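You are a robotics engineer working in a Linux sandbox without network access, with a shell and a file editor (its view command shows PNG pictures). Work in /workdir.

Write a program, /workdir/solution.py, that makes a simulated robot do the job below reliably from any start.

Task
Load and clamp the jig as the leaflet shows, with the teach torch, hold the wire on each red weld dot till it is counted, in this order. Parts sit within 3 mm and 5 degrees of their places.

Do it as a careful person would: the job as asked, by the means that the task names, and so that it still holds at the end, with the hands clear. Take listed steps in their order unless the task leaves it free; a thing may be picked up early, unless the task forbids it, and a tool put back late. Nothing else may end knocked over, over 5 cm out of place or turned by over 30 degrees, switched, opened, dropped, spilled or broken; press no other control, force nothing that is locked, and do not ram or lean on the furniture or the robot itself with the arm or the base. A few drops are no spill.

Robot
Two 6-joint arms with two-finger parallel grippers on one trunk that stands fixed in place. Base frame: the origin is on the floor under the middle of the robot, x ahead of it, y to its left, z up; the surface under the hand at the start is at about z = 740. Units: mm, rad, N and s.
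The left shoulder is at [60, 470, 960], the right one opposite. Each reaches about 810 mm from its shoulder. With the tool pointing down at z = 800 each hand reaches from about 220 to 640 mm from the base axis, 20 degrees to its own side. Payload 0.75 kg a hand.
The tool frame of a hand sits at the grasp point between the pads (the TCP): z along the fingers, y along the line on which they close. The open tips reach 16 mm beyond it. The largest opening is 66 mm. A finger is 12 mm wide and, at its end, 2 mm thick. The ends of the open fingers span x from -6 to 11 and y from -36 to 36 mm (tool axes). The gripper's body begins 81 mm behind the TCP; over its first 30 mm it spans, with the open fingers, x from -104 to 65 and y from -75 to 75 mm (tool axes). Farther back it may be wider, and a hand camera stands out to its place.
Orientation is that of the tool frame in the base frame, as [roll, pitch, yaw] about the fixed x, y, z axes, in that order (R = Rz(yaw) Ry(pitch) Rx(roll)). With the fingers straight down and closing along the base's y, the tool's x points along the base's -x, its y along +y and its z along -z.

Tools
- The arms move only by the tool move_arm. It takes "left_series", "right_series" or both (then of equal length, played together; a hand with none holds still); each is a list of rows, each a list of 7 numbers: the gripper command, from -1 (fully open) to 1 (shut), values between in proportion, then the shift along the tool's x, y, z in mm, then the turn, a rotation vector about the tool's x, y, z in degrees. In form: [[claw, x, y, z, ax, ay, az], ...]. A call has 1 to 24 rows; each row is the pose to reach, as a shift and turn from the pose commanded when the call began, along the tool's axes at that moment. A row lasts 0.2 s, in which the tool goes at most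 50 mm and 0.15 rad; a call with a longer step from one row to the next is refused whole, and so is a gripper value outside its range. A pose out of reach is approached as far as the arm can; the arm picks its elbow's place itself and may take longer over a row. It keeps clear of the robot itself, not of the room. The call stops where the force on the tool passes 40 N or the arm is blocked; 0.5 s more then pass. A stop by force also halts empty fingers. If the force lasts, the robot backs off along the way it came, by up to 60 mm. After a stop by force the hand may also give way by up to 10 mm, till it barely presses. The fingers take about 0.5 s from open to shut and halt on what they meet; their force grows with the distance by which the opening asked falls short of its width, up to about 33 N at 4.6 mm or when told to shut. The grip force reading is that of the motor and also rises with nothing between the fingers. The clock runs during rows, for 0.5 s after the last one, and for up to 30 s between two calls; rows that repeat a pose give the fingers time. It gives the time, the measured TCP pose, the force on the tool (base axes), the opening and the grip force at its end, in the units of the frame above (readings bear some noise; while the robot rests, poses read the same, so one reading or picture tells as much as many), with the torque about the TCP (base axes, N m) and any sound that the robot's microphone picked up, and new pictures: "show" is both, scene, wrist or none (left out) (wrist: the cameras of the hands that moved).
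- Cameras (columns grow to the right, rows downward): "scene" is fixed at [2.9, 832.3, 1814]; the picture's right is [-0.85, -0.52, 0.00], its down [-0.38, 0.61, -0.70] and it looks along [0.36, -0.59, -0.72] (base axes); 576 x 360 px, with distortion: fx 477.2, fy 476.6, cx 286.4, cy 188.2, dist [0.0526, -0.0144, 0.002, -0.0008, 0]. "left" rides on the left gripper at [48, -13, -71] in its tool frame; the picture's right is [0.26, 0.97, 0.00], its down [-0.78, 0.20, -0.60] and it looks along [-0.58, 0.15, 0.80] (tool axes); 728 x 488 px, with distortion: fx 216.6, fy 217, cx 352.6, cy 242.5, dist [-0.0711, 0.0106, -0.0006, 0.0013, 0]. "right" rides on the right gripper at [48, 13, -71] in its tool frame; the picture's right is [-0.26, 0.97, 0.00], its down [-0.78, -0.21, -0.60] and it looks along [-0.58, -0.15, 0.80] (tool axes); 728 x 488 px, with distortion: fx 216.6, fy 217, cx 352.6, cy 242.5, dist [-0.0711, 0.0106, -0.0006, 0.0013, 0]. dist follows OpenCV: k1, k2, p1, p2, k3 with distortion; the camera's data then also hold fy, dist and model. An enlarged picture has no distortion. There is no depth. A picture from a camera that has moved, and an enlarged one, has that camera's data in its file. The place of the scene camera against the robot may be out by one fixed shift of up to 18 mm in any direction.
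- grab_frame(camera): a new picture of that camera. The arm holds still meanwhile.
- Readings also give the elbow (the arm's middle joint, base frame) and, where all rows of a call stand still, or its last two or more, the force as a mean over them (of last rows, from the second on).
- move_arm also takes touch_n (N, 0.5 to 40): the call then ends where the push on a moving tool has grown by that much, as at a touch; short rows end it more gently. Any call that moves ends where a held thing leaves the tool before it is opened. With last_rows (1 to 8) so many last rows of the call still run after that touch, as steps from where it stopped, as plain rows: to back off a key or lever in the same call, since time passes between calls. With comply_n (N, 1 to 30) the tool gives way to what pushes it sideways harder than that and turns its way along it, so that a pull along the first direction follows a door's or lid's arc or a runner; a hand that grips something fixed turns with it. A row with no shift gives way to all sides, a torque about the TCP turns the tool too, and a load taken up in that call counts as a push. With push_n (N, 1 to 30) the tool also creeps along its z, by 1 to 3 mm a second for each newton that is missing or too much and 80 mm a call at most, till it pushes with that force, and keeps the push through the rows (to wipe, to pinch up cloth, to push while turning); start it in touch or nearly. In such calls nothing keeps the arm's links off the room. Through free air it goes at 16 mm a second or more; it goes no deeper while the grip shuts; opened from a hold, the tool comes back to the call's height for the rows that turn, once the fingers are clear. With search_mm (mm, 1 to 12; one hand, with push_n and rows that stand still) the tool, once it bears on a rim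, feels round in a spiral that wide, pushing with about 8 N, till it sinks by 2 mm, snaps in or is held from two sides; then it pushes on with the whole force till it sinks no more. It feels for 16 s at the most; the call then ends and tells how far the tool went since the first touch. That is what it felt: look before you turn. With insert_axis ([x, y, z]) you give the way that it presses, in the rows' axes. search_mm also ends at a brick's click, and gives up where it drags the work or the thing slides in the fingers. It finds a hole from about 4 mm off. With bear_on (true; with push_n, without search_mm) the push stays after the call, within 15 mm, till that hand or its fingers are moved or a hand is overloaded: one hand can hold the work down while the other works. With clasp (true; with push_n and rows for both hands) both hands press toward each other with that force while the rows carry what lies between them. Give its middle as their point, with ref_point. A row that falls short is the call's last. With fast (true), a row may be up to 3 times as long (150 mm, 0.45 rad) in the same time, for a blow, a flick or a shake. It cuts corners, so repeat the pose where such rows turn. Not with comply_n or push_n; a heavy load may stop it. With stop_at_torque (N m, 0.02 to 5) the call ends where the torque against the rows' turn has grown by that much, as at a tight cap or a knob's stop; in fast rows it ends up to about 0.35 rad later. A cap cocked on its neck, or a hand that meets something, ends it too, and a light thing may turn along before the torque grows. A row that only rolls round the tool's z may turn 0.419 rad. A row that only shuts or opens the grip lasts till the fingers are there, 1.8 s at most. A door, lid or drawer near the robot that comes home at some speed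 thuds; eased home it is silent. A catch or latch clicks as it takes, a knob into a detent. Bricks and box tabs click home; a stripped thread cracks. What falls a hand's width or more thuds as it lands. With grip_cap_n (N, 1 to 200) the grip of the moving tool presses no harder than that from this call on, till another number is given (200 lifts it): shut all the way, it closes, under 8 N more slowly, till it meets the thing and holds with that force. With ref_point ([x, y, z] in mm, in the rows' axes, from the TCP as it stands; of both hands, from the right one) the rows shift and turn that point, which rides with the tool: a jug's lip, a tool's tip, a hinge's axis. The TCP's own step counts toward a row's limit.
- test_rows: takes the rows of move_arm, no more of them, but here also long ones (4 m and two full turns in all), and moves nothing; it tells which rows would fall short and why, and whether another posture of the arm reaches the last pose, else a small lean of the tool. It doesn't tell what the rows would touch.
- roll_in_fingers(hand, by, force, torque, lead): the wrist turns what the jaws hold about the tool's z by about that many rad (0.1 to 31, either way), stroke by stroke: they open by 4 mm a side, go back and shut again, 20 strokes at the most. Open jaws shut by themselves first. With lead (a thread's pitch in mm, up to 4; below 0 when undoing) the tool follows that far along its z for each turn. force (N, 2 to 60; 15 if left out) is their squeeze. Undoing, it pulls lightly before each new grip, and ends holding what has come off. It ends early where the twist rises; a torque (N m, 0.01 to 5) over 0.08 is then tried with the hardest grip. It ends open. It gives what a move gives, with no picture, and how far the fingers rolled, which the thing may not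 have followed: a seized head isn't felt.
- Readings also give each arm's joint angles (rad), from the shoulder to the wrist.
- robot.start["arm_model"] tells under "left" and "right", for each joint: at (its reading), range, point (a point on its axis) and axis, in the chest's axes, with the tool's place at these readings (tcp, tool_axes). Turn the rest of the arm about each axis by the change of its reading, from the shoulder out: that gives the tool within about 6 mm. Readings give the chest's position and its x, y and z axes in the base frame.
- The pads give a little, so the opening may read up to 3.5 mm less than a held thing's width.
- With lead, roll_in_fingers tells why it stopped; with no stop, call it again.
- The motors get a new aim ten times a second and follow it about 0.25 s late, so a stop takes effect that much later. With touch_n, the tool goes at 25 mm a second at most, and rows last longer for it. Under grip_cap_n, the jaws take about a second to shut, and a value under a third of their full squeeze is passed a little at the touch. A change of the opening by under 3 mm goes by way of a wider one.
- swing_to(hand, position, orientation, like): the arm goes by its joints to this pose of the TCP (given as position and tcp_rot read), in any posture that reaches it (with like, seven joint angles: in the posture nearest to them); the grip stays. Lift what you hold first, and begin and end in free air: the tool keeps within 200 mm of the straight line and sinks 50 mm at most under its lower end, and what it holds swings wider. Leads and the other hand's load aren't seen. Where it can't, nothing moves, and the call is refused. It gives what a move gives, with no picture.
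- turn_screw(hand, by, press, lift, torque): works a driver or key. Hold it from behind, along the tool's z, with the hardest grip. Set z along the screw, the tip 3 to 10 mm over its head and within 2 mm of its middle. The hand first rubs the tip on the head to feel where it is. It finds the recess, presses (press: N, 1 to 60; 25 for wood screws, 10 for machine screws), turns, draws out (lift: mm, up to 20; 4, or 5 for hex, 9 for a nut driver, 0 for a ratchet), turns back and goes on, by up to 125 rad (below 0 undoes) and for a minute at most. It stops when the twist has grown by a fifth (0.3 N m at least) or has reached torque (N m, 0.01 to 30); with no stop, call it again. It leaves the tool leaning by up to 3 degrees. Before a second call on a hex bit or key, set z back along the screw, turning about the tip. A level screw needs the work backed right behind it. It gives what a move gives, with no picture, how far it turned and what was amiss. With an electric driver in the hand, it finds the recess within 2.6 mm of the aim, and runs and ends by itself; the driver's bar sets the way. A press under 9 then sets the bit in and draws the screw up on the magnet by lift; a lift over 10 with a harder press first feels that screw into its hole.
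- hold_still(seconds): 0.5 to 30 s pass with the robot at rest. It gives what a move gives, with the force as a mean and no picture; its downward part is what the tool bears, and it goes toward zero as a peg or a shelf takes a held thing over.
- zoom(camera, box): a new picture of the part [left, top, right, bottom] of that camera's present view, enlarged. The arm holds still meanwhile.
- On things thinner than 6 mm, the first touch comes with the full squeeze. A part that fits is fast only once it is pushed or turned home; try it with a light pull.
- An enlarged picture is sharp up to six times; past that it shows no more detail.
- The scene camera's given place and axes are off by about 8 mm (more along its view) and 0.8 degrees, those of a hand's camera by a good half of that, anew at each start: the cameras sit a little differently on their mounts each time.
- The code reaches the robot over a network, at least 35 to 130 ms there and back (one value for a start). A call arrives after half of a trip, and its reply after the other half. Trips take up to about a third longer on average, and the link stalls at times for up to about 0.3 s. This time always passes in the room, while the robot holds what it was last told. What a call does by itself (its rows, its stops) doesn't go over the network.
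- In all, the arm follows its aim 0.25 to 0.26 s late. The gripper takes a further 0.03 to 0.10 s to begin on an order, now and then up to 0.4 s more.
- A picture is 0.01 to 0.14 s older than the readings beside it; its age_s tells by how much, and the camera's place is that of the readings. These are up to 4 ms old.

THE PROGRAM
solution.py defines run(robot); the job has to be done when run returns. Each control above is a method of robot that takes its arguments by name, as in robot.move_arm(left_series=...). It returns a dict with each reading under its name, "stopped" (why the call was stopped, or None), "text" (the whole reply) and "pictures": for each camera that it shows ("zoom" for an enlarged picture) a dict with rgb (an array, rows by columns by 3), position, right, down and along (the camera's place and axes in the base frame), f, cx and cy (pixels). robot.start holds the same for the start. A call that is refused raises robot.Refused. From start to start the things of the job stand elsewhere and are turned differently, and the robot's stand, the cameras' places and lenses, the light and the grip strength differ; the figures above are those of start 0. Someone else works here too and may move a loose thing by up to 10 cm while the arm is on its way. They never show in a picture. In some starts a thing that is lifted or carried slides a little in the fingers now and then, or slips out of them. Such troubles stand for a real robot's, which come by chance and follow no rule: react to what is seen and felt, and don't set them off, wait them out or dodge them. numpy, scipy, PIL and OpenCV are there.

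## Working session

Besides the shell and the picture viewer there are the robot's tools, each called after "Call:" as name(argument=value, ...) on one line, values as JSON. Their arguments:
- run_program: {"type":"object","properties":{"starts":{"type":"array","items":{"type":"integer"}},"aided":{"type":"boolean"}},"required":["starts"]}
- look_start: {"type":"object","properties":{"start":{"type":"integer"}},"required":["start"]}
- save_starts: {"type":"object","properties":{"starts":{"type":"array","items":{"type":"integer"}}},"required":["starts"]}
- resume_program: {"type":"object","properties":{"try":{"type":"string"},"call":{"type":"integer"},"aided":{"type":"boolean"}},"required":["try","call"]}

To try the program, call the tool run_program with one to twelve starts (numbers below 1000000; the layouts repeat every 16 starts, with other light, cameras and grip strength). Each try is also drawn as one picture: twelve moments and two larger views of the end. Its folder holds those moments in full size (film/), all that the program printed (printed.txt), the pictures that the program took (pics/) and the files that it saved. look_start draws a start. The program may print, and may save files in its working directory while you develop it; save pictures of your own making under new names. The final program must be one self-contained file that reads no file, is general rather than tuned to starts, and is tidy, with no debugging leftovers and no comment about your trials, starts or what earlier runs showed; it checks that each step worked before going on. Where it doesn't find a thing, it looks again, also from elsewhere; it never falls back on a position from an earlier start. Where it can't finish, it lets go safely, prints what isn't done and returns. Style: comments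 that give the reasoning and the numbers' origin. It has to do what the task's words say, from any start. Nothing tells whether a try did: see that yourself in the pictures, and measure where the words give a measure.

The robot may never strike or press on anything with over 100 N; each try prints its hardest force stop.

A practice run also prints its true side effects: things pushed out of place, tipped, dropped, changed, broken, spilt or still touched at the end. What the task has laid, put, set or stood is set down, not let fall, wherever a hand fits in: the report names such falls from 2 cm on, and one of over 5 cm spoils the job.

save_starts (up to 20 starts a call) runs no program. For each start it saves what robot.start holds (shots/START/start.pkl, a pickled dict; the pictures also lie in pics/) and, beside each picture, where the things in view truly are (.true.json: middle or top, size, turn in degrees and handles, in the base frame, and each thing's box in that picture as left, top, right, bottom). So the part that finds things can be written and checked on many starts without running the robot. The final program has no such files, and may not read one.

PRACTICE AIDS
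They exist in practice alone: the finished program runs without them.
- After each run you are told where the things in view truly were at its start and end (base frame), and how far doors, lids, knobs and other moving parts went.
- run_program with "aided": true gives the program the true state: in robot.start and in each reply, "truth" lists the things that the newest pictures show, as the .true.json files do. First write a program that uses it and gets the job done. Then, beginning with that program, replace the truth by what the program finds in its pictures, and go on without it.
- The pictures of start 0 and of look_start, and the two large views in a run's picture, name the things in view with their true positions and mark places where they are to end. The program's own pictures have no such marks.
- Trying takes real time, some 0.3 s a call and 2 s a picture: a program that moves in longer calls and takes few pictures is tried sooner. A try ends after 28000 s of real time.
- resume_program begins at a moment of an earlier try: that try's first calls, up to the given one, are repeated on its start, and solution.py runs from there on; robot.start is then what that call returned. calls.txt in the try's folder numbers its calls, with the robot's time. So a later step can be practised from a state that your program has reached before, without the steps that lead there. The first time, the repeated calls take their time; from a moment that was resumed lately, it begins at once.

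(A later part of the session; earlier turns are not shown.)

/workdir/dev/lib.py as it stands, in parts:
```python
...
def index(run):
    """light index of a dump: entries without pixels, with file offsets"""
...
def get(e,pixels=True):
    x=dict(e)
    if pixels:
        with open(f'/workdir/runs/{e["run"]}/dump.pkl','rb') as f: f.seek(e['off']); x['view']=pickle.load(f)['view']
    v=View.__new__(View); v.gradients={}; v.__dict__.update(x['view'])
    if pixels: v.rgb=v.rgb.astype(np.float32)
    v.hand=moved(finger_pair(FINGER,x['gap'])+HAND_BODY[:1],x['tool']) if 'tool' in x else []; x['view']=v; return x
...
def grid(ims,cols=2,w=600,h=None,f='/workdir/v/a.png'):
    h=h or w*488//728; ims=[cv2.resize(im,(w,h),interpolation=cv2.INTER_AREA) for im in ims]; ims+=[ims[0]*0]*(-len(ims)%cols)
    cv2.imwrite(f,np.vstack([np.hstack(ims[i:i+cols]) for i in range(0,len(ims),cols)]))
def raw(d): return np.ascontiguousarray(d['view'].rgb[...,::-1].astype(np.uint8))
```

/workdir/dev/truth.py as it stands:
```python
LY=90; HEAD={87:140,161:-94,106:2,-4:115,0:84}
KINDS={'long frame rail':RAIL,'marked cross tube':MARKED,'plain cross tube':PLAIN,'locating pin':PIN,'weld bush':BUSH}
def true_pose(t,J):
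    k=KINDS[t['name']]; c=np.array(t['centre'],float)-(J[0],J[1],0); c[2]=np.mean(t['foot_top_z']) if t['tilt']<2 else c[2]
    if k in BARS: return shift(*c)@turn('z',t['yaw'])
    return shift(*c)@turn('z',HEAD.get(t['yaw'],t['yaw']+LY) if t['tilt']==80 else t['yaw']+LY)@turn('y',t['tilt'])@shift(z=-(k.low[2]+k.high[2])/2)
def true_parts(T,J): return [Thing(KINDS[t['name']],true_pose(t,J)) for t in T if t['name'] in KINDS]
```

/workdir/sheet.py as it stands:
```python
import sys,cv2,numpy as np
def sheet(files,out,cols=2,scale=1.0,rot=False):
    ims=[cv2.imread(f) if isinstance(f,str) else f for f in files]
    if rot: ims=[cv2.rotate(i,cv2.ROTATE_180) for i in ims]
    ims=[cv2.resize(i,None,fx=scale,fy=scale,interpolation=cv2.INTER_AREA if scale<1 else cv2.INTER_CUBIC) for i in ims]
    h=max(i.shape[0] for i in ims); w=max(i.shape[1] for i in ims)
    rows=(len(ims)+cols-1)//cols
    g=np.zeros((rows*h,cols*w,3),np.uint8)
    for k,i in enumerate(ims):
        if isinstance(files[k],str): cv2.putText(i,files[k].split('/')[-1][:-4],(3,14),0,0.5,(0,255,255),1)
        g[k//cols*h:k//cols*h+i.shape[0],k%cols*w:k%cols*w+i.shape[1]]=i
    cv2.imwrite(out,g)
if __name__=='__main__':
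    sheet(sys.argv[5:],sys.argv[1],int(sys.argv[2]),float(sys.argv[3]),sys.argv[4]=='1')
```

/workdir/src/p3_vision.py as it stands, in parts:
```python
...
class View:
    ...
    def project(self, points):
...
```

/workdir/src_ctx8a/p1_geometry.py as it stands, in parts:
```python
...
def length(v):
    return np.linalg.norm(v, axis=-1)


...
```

```bash
cd /workdir/dev; for s in 101 105 106; do echo == $s; ./lg 017_start$s | grep -v "^[0-9]* \(grip\|exam\|seat\)" | cut -c1-250; done
```

```text
== 101
15 spot left c(0.82 18.9) zooms 5 ra[-41 276]T[-.6 -1 0] 0/0 ra[26 216]T[-.6 -.6 0] 0/0 ma[-106 413]T[-155.4 36.5 0] 90/0 ma[48 376]T[-.5 -.8 0] 0/0 bu[-132 -104]T[-.4 1.7 0] 0/0
22 spot right c(0.74 12.9) zooms 2 pi[208 -218]T[.5 .6 0] 0/0 bu[-65 -145]T[-.1 .7 0] 0/0
27 spot right c(0.95 5.0) zooms 3 pi[-95 -450]T[0 1.1 0] 0/0
33 spot left c(0.75 7.1) zooms 2 pl[187 346]T[293.1 -68.8 0] 0/0
39 spot right c(0.73 2.4) zooms 2 bu[106 -381]T[0 2.2 0] 0/0 bu[-91 110]T[.3 .1 0] 0/0
44 spot right c(0.84 0.7) zooms 1 pi[180 111]T[-.8 -.4 0] 0/0
44 MOVE bush [-91 110 780] tilt 0 l-0 -> [-165 105 764] cost 7
65 MOVE bush [-65 -145 780] tilt 0 r-0 -> [-180 -105 764] cost 7
85 MOVE rail [26 216 752] tilt 0 l-48@-45 -> [58 0 768] cost 11
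113 MOVE rail [-41 276 752] tilt 0 l+20@60 -> [-58 0 768] cost 9
141 MOVE marked tube [48 376 752] tilt 0 l+10@0 -> [0 118 768] cost 1
169 MOVE plain tube [187 346 752] tilt 0 l+10@10 -> [-180 180 752] cost 10
189 MOVE plain tube [-180 180 752] tilt 0 r-10@0 -> [0 0 768] cost 1
224 MOVE marked tube [-106 413 752] tilt 90 l+90@0 -> [-180 240 784] cost 14
228 MOVE marked tube [-106 415 752] tilt 180 l+138@0 -> [-93 240 784] cost 14
246 MOVE marked tube [-93 240 784] tilt 90 r+35@0 -> [0 -118 768] cost 4
251 MOVE marked tube [-91 238 784] tilt 90 l+90@0 -> [-180 240 784] cost 12
256 MOVE marked tube [-92 239 784] tilt 90 r+35@0 -> [0 -118 768] cost 4
261 MOVE marked tube [-91 238 784] tilt 90 l+90@0 -> [-180 240 784] cost 12
282 MOVE marked tube [-180 240 784] tilt 90 r+35@0 -> [0 -118 768] cost 4
287 MOVE marked tube [-181 242 784] tilt 90 l-42@0 -> [-165 210 752] cost 11
293 MOVE marked tube [-181 241 784] tilt 90 l-125@0 -> [-93 240 784] cost 12
312 MOVE marked tube [-93 240 784] tilt 90 r+35@0 -> [0 -118 768] cost 4
317 MOVE marked tube [-92 238 784] tilt 90 l+90@0 -> [-180 240 784] cost 12
338 MOVE marked tube [-180 240 784] tilt 90 r+35@0 -> [0 -118 768] cost 4
343 MOVE marked tube [-184 242 784] tilt 90 l-42@0 -> [-165 210 752] cost 11
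349 MOVE marked tube [-188 243 775] tilt 88 l-125@0 -> [-93 240 784] cost 12
352 MOVE marked tube [-183 245 775] tilt 88 l-125@0 -> [-93 240 784] cost 12
371 MOVE marked tube [-93 240 784] tilt 90 r+35@0 -> [0 -118 768] cost 4
376 PRINT Stopped: a marked tube is not loaded: it does not come to sit right.
378 PRINT Not done: loading the jig, shutting the clamps, teaching the weld dots.
378 END 840.3 [22 10 1 2 0 1] 207 538 MB

== 105
18 spot left c(0.81 3.8) zooms 7 ra[-161 12]T[.1 -.2 0] 0/0 ma[146 195]T[-.6 -.3 0] 0/0 pi[58 -190]T[-.5 .1 0] 0/0 pi[141 -104]T[-.4 -.3 0] 0/0 bu[12 12]T[-.3 0 0] 0/0 bu[-147 -161]T[-.4 1.1 0] 0/0 bu[-97 -78]T[-.1 .4 0] 0/0 bu[-66 229]T[-83.7 215.8 
24 spot right c(0.83 5.8) zooms 1 pi[163 63]T[-.1 .5 0] 0/0
33 spot left c(0.69 3.3) zooms 3 ra[-75 455]T[.5 -1.2 0] 180/0 pl[128 391]T[-0.9 -.6 0] 0/0
38 spot right c(0.74 1.0) zooms 1
43 spot right c(0.84 0.3) zooms 1
46 spot right c(0.81 0.5) zooms 1
58 spot left c(0.85 1.1) zooms 1
58 MOVE bush [12 12 780] tilt 0 r-10 -> [-165 180 764] cost 7
82 MOVE rail [-161 12 752] tilt 0 r-0@0 -> [58 0 768] cost 5
112 MOVE rail [-75 455 752] tilt 180 l+42@45 -> [-58 0 768] cost 9
144 MOVE marked tube [146 195 752] tilt 0 l-42@-25 -> [-165 276 752] cost 17
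166 MOVE marked tube [-165 276 752] tilt 0 r-28@0 -> [0 118 768] cost 3
172 spot right c(0.65 0.4) zooms 1
196 MOVE plain tube [128 391 752] tilt 0 l+20@0 -> [-195 90 752] cost 11
220 MOVE plain tube [-195 90 752] tilt 0 r-0@0 -> [0 0 768] cost 1
255 spot left c(0.72 0.1) zooms 1
260 spot right c(0.71 0.3) zooms 1
265 spot right c(0.82 0.3) zooms 1
268 spot right c(0.77 0.5) zooms 1
279 spot left c(0.82 0.4) zooms 1
304 spot left c(- 0.0) zooms 1
308 spot left c(0.75 0.4) zooms 1
314 spot right c(0.69 0.9) zooms 1
341 spot left c(0.88 0.5) zooms 1
350 PRINT Stopped: no picture shows the next marked tube.
351 PRINT Not done: loading the jig, shutting the clamps, teaching the weld dots.
351 END 736.3 [12 5 1 2 2] 61 650 MB

== 106
18 spot left c(0.83 20.5) zooms 9 ra[-17 217]T[.1 -1 0] 0/0 ra[69 309]T[-.9 -.3 0] 0/0 pl[151 436]T[201.8 10.5 0] 0/0 pi[166 -106]T[-1.3 -.2 0] 0/0 pi[194 -169]T[-1.5 -.2 0] 0/0 bu[55 -56]T[-.9 .4 0] 0/0 bu[52 -103]T[-.8 .5 0] 0/0 bu[64 81]T[-1.1 -.1
30 spot right c(0.89 4.3) zooms 5 pi[110 -287]T[-1.3 .6 0] 0/0
36 spot left c(0.93 2.7) zooms 2 ma[-51 424]T[88.7 94.9 0] 90/0 ma[-140 327]T[-.2 -1.6 0] 0/0
41 spot right c(0.76 3.2) zooms 1 bu[150 -76]T[-1 -.5 -.3] 80/80
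41 MOVE bush [55 -56 780] tilt 0 l+10 -> [159 96 764] cost 7
65 MOVE bush [64 81 780] tilt 0 l-0 -> [159 168 764] cost 7
85 MOVE bush [52 -103 780] tilt 0 l-20 -> [-165 -105 764] cost 7
105 MOVE rail [-17 217 752] tilt 0 l-0@0 -> [58 0 768] cost 1
132 MOVE rail [69 309 752] tilt 0 l-0@0 -> [-58 0 768] cost 1
159 MOVE marked tube [-140 327 752] tilt 0 l+28@0 -> [0 118 768] cost 6
186 MOVE plain tube [151 436 752] tilt 0 l-0@0 -> [0 0 768] cost 1
213 MOVE marked tube [-51 424 752] tilt 90 l+90@0 -> [-21 456 784] cost 13
216 MOVE marked tube [-51 425 752] tilt 180 l+138@0 -> [-21 420 784] cost 13
234 MOVE marked tube [-21 420 784] tilt 90 l+35@-10 -> [0 -118 768] cost 3
239 MOVE marked tube [-21 416 784] tilt 90 l-90@0 -> [-21 420 784] cost 11
258 MOVE marked tube [-21 420 784] tilt 90 l+35@-10 -> [0 -118 768] cost 3
262 MOVE marked tube [-19 416 788] tilt 90 l-42@10 -> [0 -118 768] cost 4
266 MOVE marked tube [-20 418 784] tilt 90 l+35@-10 -> [0 -118 768] cost 3
270 MOVE marked tube [-19 416 784] tilt 90 l-90@0 -> [-21 420 784] cost 11
287 MOVE marked tube [-21 420 784] tilt 90 l+35@-10 -> [0 -118 768] cost 3
291 MOVE marked tube [-21 419 784] tilt 90 l-42@10 -> [0 -118 768] cost 4
295 MOVE marked tube [-22 420 784] tilt 90 l-90@0 -> [-21 420 784] cost 11
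312 MOVE marked tube [-21 420 784] tilt 90 l+35@-10 -> [0 -118 768] cost 3
316 MOVE marked tube [-21 419 784] tilt 90 l-42@10 -> [0 -118 768] cost 4
320 MOVE marked tube [-21 420 784] tilt 90 l+35@-10 -> [0 -118 768] cost 3
324 MOVE marked tube [-20 418 784] tilt 90 l-90@0 -> [-21 420 784] cost 11
341 MOVE marked tube [-21 420 784] tilt 90 l+35@-10 -> [0 -118 768] cost 3
345 PRINT Stopped: a marked tube is not loaded: it does not come to sit right.
347 PRINT Not done: loading the jig, shutting the clamps, teaching the weld dots.
347 END 675.6 [24 8 3 0 1] 86 756 MB
```

```bash
cd /workdir/dev; ./lg 017_start110 | awk '$1<100 || $1>=330' | cut -c1-170; echo; ./lg 017_start113 | awk '$1>=85' | cut -c1-170
```

```text
19 spot left c(0.83 11.6) zooms 10 ra[100 399]T[-.3 -2 0] 0/0 ra[67 260]T[-.6 -.7 0] 0/0 ma[-121 265]T[0 -.1 0] 0/0 ma[-95 409]T[-.5 -1 0] 0/0 pi[184 -100]T[-2.4 .8 0] 0/
26 spot right c(0.85 13.1) zooms 2 pi[-156 -293]T[-.5 1 0] 0/0
37 spot right c(0.77 1.7) zooms 1 pi[99 -448]T[-.2 .9 0] 0/0
47 spot left c(0.72 1.3) zooms 1
61 spot left c(0.81 1.1) zooms 1 pl[-170 134]T[.4 .2 0] 0/0
61 MOVE bush [35 -7 780] tilt 0 l-20 -> [-165 -90 764] cost 7
65 spot left c(0.78 1.5) zooms 1 bu[9 2]T[-.5 -.3 -.3] 80/80
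65 exam c(0.78 1.5) 0.08 mv 0.0 T[31.1 -10.6 9] 0/80
65 PRINT Trying again: the bush is not where it was.
65 MOVE bush [9 2 766] tilt 80 l-95 -> [-165 -90 750] cost 12
68 exam c(0.89 1.0) 0.75 mv 0.4 T[-.1 -.2 -.3] 80/80
83 grip c(0.78 1.2) 0.49/110 mv 1.1 [-164.4 -92 766.8] T[.7 0 -.3] 80/80
87 MOVE rail [67 260 752] tilt 0 l-20@-60 -> [58 0 768] cost 13
90 exam c(0.93 0.4) 0.92 mv 0.4 T[-.3 -.7 0] 0/0
333 spot right c(0.57 0.3) zooms 1 pi[185 -101]T[-.9 .1 0] 0/0
333 MOVE pin [185 -101 777] tilt 0 NONE
333 PRINT Trying again: no hand can get at a pin.
336 spot right c(0.58 0.4) zooms 1 pi[185 -101]T[-.9 0 0] 0/0
336 MOVE pin [185 -101 777] tilt 0 NONE
336 PRINT Trying again: no hand can get at a pin.
339 spot right c(0.61 0.2) zooms 1 pi[185 -101]T[-1.1 0 0] 0/0
339 MOVE pin [185 -101 777] tilt 0 NONE
339 PRINT Trying again: no hand can get at a pin.
342 spot right c(0.59 0.1) zooms 1 pi[185 -101]T[-1.2 -.3 0] 0/0
342 MOVE pin [185 -101 777] tilt 0 NONE
342 DRAG right [184.8 -101.3 798.3] [184.8 -101.3 798.3]
345 exam c(0.63 1.4) 0.90 mv 0.3 T[-1 0 0] 0/0
354 spot right c(0.57 0.5) zooms 1 pi[185 -101]T[-.7 -.3 0] 0/0
354 MOVE pin [185 -101 777] tilt 0 NONE
354 DRAG right [185.3 -101.3 798.3] [185.3 -101.3 798.3]
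357 exam c(0.60 1.2) 0.89 mv 0.9 T[-1.6 -.5 0] 0/0
365 spot right c(0.59 0.2) zooms 1 pi[185 -101]T[-1.1 -.3 0] 0/0
365 MOVE pin [185 -101 777] tilt 0 NONE
365 DRAG right [184.9 -101.3 798.3] [184.9 -101.3 798.3]
368 exam c(0.60 0.6) 0.91 mv 0.2 T[-1.2 -.4 0] 0/0
377 spot right c(0.60 0.5) zooms 1 pi[185 -101]T[-1.3 -.5 0] 0/0
377 MOVE pin [185 -101 777] tilt 0 NONE
377 DRAG right [184.7 -101.5 798.3] [184.7 -101.5 798.3]
380 exam c(0.59 0.4) 0.91 mv 0.1 T[-1.3 -.4 0] 0/0
390 spot right c(0.58 0.6) zooms 1 pi[185 -101]T[-.6 -.4 0] 0/0
390 MOVE pin [185 -101 777] tilt 0 NONE
390 DRAG right [185.4 -101.4 798.3] [185.4 -101.4 798.3]
393 exam c(0.54 0.6) 0.89 mv 0.7 T[-1.2 -.7 0] 0/0
401 spot right c(0.57 0.7) zooms 1 pi[184 -101]T[-1.7 -.4 0] 0/0
401 MOVE pin [184 -101 777] tilt 0 NONE
401 DRAG right [184.3 -101.4 798.3] [184.3 -101.4 798.3]
404 exam c(0.61 0.6) 0.89 mv 0.1 T[-1.7 -.5 0] 0/0
413 spot right c(0.60 0.2) zooms 1 pi[185 -101]T[-1.4 -.4 0] 0/0
413 MOVE pin [185 -101 777] tilt 0 NONE
413 DRAG right [184.6 -101.4 798.3] [184.6 -101.4 798.3]
416 exam c(0.63 0.9) 0.91 mv 0.6 T[-1.7 -.9 0] 0/0
425 spot right c(0.60 0.4) zooms 1 pi[185 -101]T[-1 -.3 0] 0/0
425 MOVE pin [185 -101 777] tilt 0 NONE
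425 DRAG right [185 -101.3 798.3] [185 -101.3 798.3]
428 exam c(0.64 0.5) 0.92 mv 0.9 T[-1.6 -1 0] 0/0
436 spot right c(0.61 0.2) zooms 1 pi[185 -101]T[-1.1 -.4 0] 0/0
436 MOVE pin [185 -101 777] tilt 0 NONE
436 DRAG right [184.9 -101.4 798.3] [184.9 -101.4 798.3]
439 exam c(0.57 0.1) 0.91 mv 0.6 T[-1.5 -.8 0] 0/0
447 spot right c(0.59 0.3) zooms 1 pi[185 -102]T[-1.2 -.7 0] 0/0
447 MOVE pin [185 -102 777] tilt 0 NONE
447 DRAG right [184.8 -101.7 798.3] [184.8 -101.7 798.3]
450 exam c(0.62 0.8) 0.93 mv 0.8 T[-1.9 -1.1 0] 0/0
460 spot right c(0.59 0.3) zooms 1 pi[185 -102]T[-1.3 -.7 0] 0/0
460 MOVE pin [185 -102 777] tilt 0 NONE
460 DRAG right [184.7 -101.7 798.3] [184.7 -101.7 798.3]
463 exam c(0.57 0.6) 0.91 mv 0.8 T[-2.1 -.8 0] 0/0
473 spot right c(0.61 0.4) zooms 1 pi[169 -82]T[0 .1 .6] 82/82
473 MOVE pin [169 -82 750] tilt 82 NONE
473 PRINT Trying again: no hand can get at a pin.
476 spot right c(0.57 0.3) zooms 1 pi[170 -82]T[.5 .3 .6] 82/82
476 PRINT Stopped: a pin is not loaded: no hand can get at a pin.
477 PRINT Not done: loading the jig, shutting the clamps, teaching the weld dots.
477 END 809.2 [19 12 6 4] 68 801 MB


87 exam c(0.75 0.4) 0.50 mv 0.0 T[-1.2 .2 -.3] 80/80
87 PRINT Trying again: the bush is not where it was.
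90 spot right c(0.83 0.9) zooms 1
93 spot right c(0.83 0.3) zooms 1 bu[1 44]T[-.3 .1 -.3] 80/80
93 MOVE bush [1 44 766] tilt 80 r-80 -> [-165 90 750] cost 9
97 spot right c(0.77 0.4) zooms 1
97 exam c(0.77 0.4) 0.48 mv 0.0 T[-.3 .1 -.3] 80/80
97 PRINT Trying again: the bush is not where it was.
100 spot right c(0.83 0.4) zooms 1
103 spot right c(0.84 0.2) zooms 1 bu[1 44]T[-.4 0 -.3] 80/80
103 MOVE bush [1 44 766] tilt 80 r-80 -> [-165 90 750] cost 9
107 spot right c(0.76 0.4) zooms 1
107 exam c(0.76 0.4) 0.43 mv 0.0 T[-.4 0 -.3] 80/80
107 PRINT Trying again: the bush is not where it was.
110 spot right c(0.83 0.3) zooms 1
113 spot right c(0.84 0.1) zooms 1 bu[1 44]T[-.4 -.2 -.3] 80/80
113 MOVE bush [1 44 766] tilt 80 r-80 -> [-165 90 750] cost 9
117 spot right c(0.77 0.2) zooms 1
117 exam c(0.77 0.2) 0.35 mv 0.0 T[-.4 -.2 -.3] 80/80
117 PRINT Trying again: the bush is not where it was.
120 spot right c(0.83 0.4) zooms 1
123 spot right c(0.85 0.2) zooms 1 bu[1 44]T[-.5 -.1 -.3] 80/80
123 MOVE bush [1 44 766] tilt 80 r-80 -> [-165 90 750] cost 9
126 exam c(0.77 0.2) 0.51 mv 1.6 T[-1.3 .6 -.3] 80/80
139 grip c(0.75 0.6) 0.51/110 mv 1.2 [-165.6 89.2 764.3] T[2.5 .2 -.8] 80/83
143 MOVE bush [-53 -55 780] tilt 0 r-0 -> [-165 -135 764] cost 7
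146 exam c(0.81 0.4) 0.83 mv 0.3 T[-.1 -.1 0] 0/0
159 grip c(0.73 0.9) 0.71/2 mv 1.4 [-164.7 -134.5 778] T[.2 .5 -1] 0/0
163 MOVE rail [-47 269 752] tilt 0 l+10@0 -> [-165 276 752] cost 17
168 exam c(0.84 3.0) 0.87 mv 14.0 T[54.8 .1 0] 90/0
168 MOVE rail [-53 282 752] tilt 90 l-90@0 -> [-165 255 870] cost 18
172 exam c(0.65 5.8) 0.72 mv 2.9 T[57 1.8 0] 90/0
186 grip c(0.72 1.5) 0.72/110 mv 11.0 [-165.4 252.6 873.9] T[.6 -.4 -66.1] 90/0
189 grip c(0.78 0.2) 0.82/110 mv 1.5 [-165 254.2 887.6] T[1 -1.8 -66.4] 89/0
193 MOVE rail [-165 255 870] tilt 90 r-48@-45 -> [58 0 768] cost 8
200 spot right c(0.67 0.4) zooms 1
200 exam c(0.67 0.4) 0.51 mv 1.0 T[.1 -0.9 0] 90/0
213 grip c(0.60 0.5) 0.67/110 mv 10.3 [57.8 -2.7 792.5] T[-.2 -3.7 .5] 3/0
216 grip c(0.61 0.2) 0.63/110 mv 0.5 [59.9 .7 797.1] T[-.1 -2.3 .1] 1/0
220 grip c(0.53 0.2) 0.73/2 mv 0.8 [59.1 -1.4 777.6] T[.1 -3.4 .6] 0/0
221 PUT FAILED
221 MOVE rail [59 -1 778] tilt 0 r-51@-40 -> [58 0 768] cost 6
225 grip c(0.58 0.3) 0.64/110 mv 0.9 [57.2 .7 797.5] T[.2 -3.3 .5] 1/0
231 grip c(0.52 0.1) 0.71/110 mv 4.9 [57.1 .1 774.6] T[.1 -2.9 .6] 2/0
232 PUT FAILED
232 MOVE rail [57 0 775] tilt 2 r-49@-41 -> [58 0 768] cost 6
236 grip c(0.61 0.3) 0.67/110 mv 1.2 [57.3 .1 798.3] T[.3 -1.9 .3] 0/0
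243 grip c(0.56 0.1) 0.65/110 mv 0.4 [60.2 .8 779.4] T[.2 -2.1 .4] 1/0
244 PUT FAILED
244 MOVE rail [60 1 779] tilt 1 r-49@-42 -> [-165 276 752] cost 9
248 grip c(- 0.0) 0.64/110 mv 0.4 [-163.1 278.7 776.7] T[-.1 -3.3 -.3] 1/0
257 reach 9 [1.7 6.2] [50 48 88 82 32 -117]
257 PRINT Trying again: the right hand does not get to where it is sent.
266 spot left c(0.85 1.7) zooms 3
271 spot right c(0.77 0.3) zooms 1 ra[-172 285]T[-2 3.9 -19.5] 90/0
271 MOVE rail [-172 285 752] tilt 90 r-90@0 -> [-180 255 870] cost 17
275 exam c(- 0.0) 0.94 mv 34.5 T[.8 11.5 .1] 99/0
275 MOVE rail [-169 292 772] tilt 99 l-90@0 -> [-165 276 870] cost 17
281 exam c(0.59 0.8) 0.94 mv 11.9 T[.9 1.2 1.3] 97/0
281 MOVE rail [-169 282 773] tilt 97 l-90@0 -> [-165 276 870] cost 16
284 exam c(0.50 0.4) 0.92 mv 1.9 T[.6 -.6 .9] 97/0
298 grip c(- 0.0) 0.78/110 mv 38.9 [-176.6 275.2 872] T[-2.6 -.8 -8] 92/0
301 grip c(0.76 0.2) 0.79/2 mv 2.7 [-166.4 275.1 882.5] T[-.4 -.9 -8.5] 89/0
305 MOVE rail [-165 276 870] tilt 90 r-48@-45 -> [58 0 768] cost 8
312 spot right c(0.66 0.3) zooms 1
312 exam c(0.66 0.3) 0.66 mv 17.6 T[.4 -1.2 0] 90/0
312 MOVE rail [-163 274 870] tilt 90 l-55@0 -> [-165 276 870] cost 15
317 exam c(0.80 0.4) 0.64 mv 17.7 T[6 -1.9 -2.3] 90/0
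317 MOVE rail [-157 273 868] tilt 90 r-48@-45 -> [58 0 768] cost 8
324 spot right c(0.65 0.1) zooms 1
324 exam c(0.65 0.1) 0.53 mv 17.3 T[.6 -1.2 -7.5] 88/0
324 PRINT Stopped: a rail is not loaded: the right hand does not get to where it is sent.
326 PRINT Not done: loading the jig, shutting the clamps, teaching the weld dots.
326 END 827.2 [11 3 2 4 0 0 0 0 1] 293 616 MB
```

```bash
cd /workdir/dev; export OMP_NUM_THREADS=1 OPENBLAS_NUM_THREADS=1; ./lg 017_start113 | head -8 | cut -c1-330; cat >> lib.py <<'E'
def zoom_of(run,n,place):
    """the last zoom up to call n that is centred nearest to a place"""
    E=[e for e in index(run) if e['tag']=='zoom' and e['n']<=n and e['side']!='scene']; k=[e['n'] for e in index(run) if e['tag']!='zoom' and e['n']<=n][-1]
    return get(min([e for e in E if e['n']>k],key=lambda e:length(get(e,False)['view'].project(np.r_[place,765.][:3])-(364,244))))
E
cat > t.py <<'E'
from lib import *
ims=[raw(zoom_of(*a)) for a in (('017_start101',15,(-106,413)),('017_start106',18,(151,436)),('017_start105',18,(-66,229)),('017_start113',20,(-47,269)),('017_start113',168,(-47,269)),('017_start113',116,(1,44)))]
grid(ims,3,480)
E
python3 t.py
```

```text
18 spot left c(0.76 19.9) zooms 7 pl[-78 204]T[0 -.6 0] 0/0 pi[168 -91]T[-.7 -.1 0] 0/0 pi[-161 -281]T[-.1 .4 0] 0/0 bu[-53 -55]T[-.4 -.1 0] 0/0 bu[44 -27]T[-1.2 .7 0] 0/0 bu[1 44]T[-1.2 .2 -.3] 80/80
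24 spot right c(0.78 16.8) zooms 1 bu[-6 -422]T[.1 2.8 0] 0/0
35 spot left c(0.85 6.0) zooms 4 ra[-47 269]T[0 -2.8 0] 0/0 ma[72 358]T[-1.1 -.7 0] 0/0
41 spot right c(0.73 2.4) zooms 1 pi[78 -437]T[.5 2.2 0] 0/0
56 spot left c(0.75 2.6) zooms 1 ra[52 458]T[-1.3 -2.8 0] 0/0
61 spot right c(0.77 1.2) zooms 1
61 MOVE bush [44 -27 780] tilt 0 r+10 -> [-165 -90 764] cost 7
64 exam c(0.78 0.4) 0.88 mv 1.6 T[.3 0 0] 0/0
```

View /workdir/v/a.png

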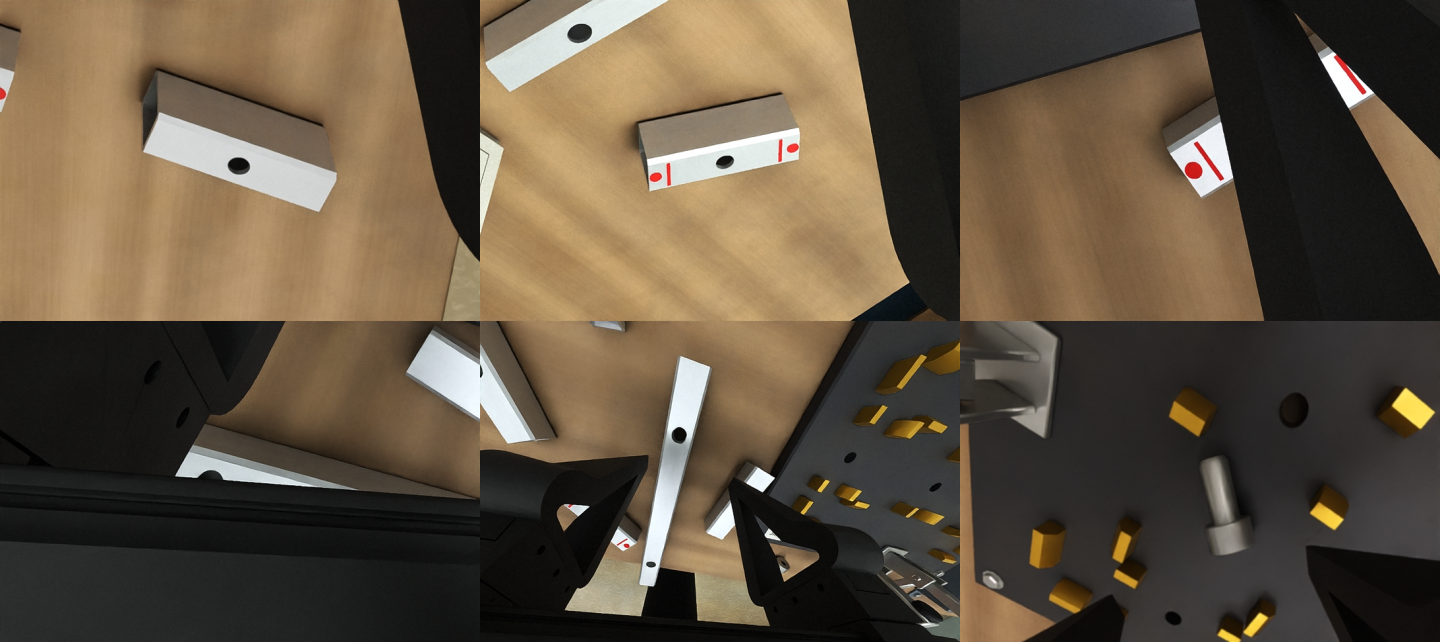

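```bash
cd /workdir && wc -l src/*
```

```text
   189 src/p1_geometry.py
   158 src/p2_models.py
   283 src/p3_vision.py
   193 src/p4_parts.py
   273 src/p5_arm.py
   214 src/p6_plan.py
   178 src/p7_cell.py
   284 src/p8_load.py
   111 src/p9_clamps.py
   183 src/pa_torch.py
  2066 total
```

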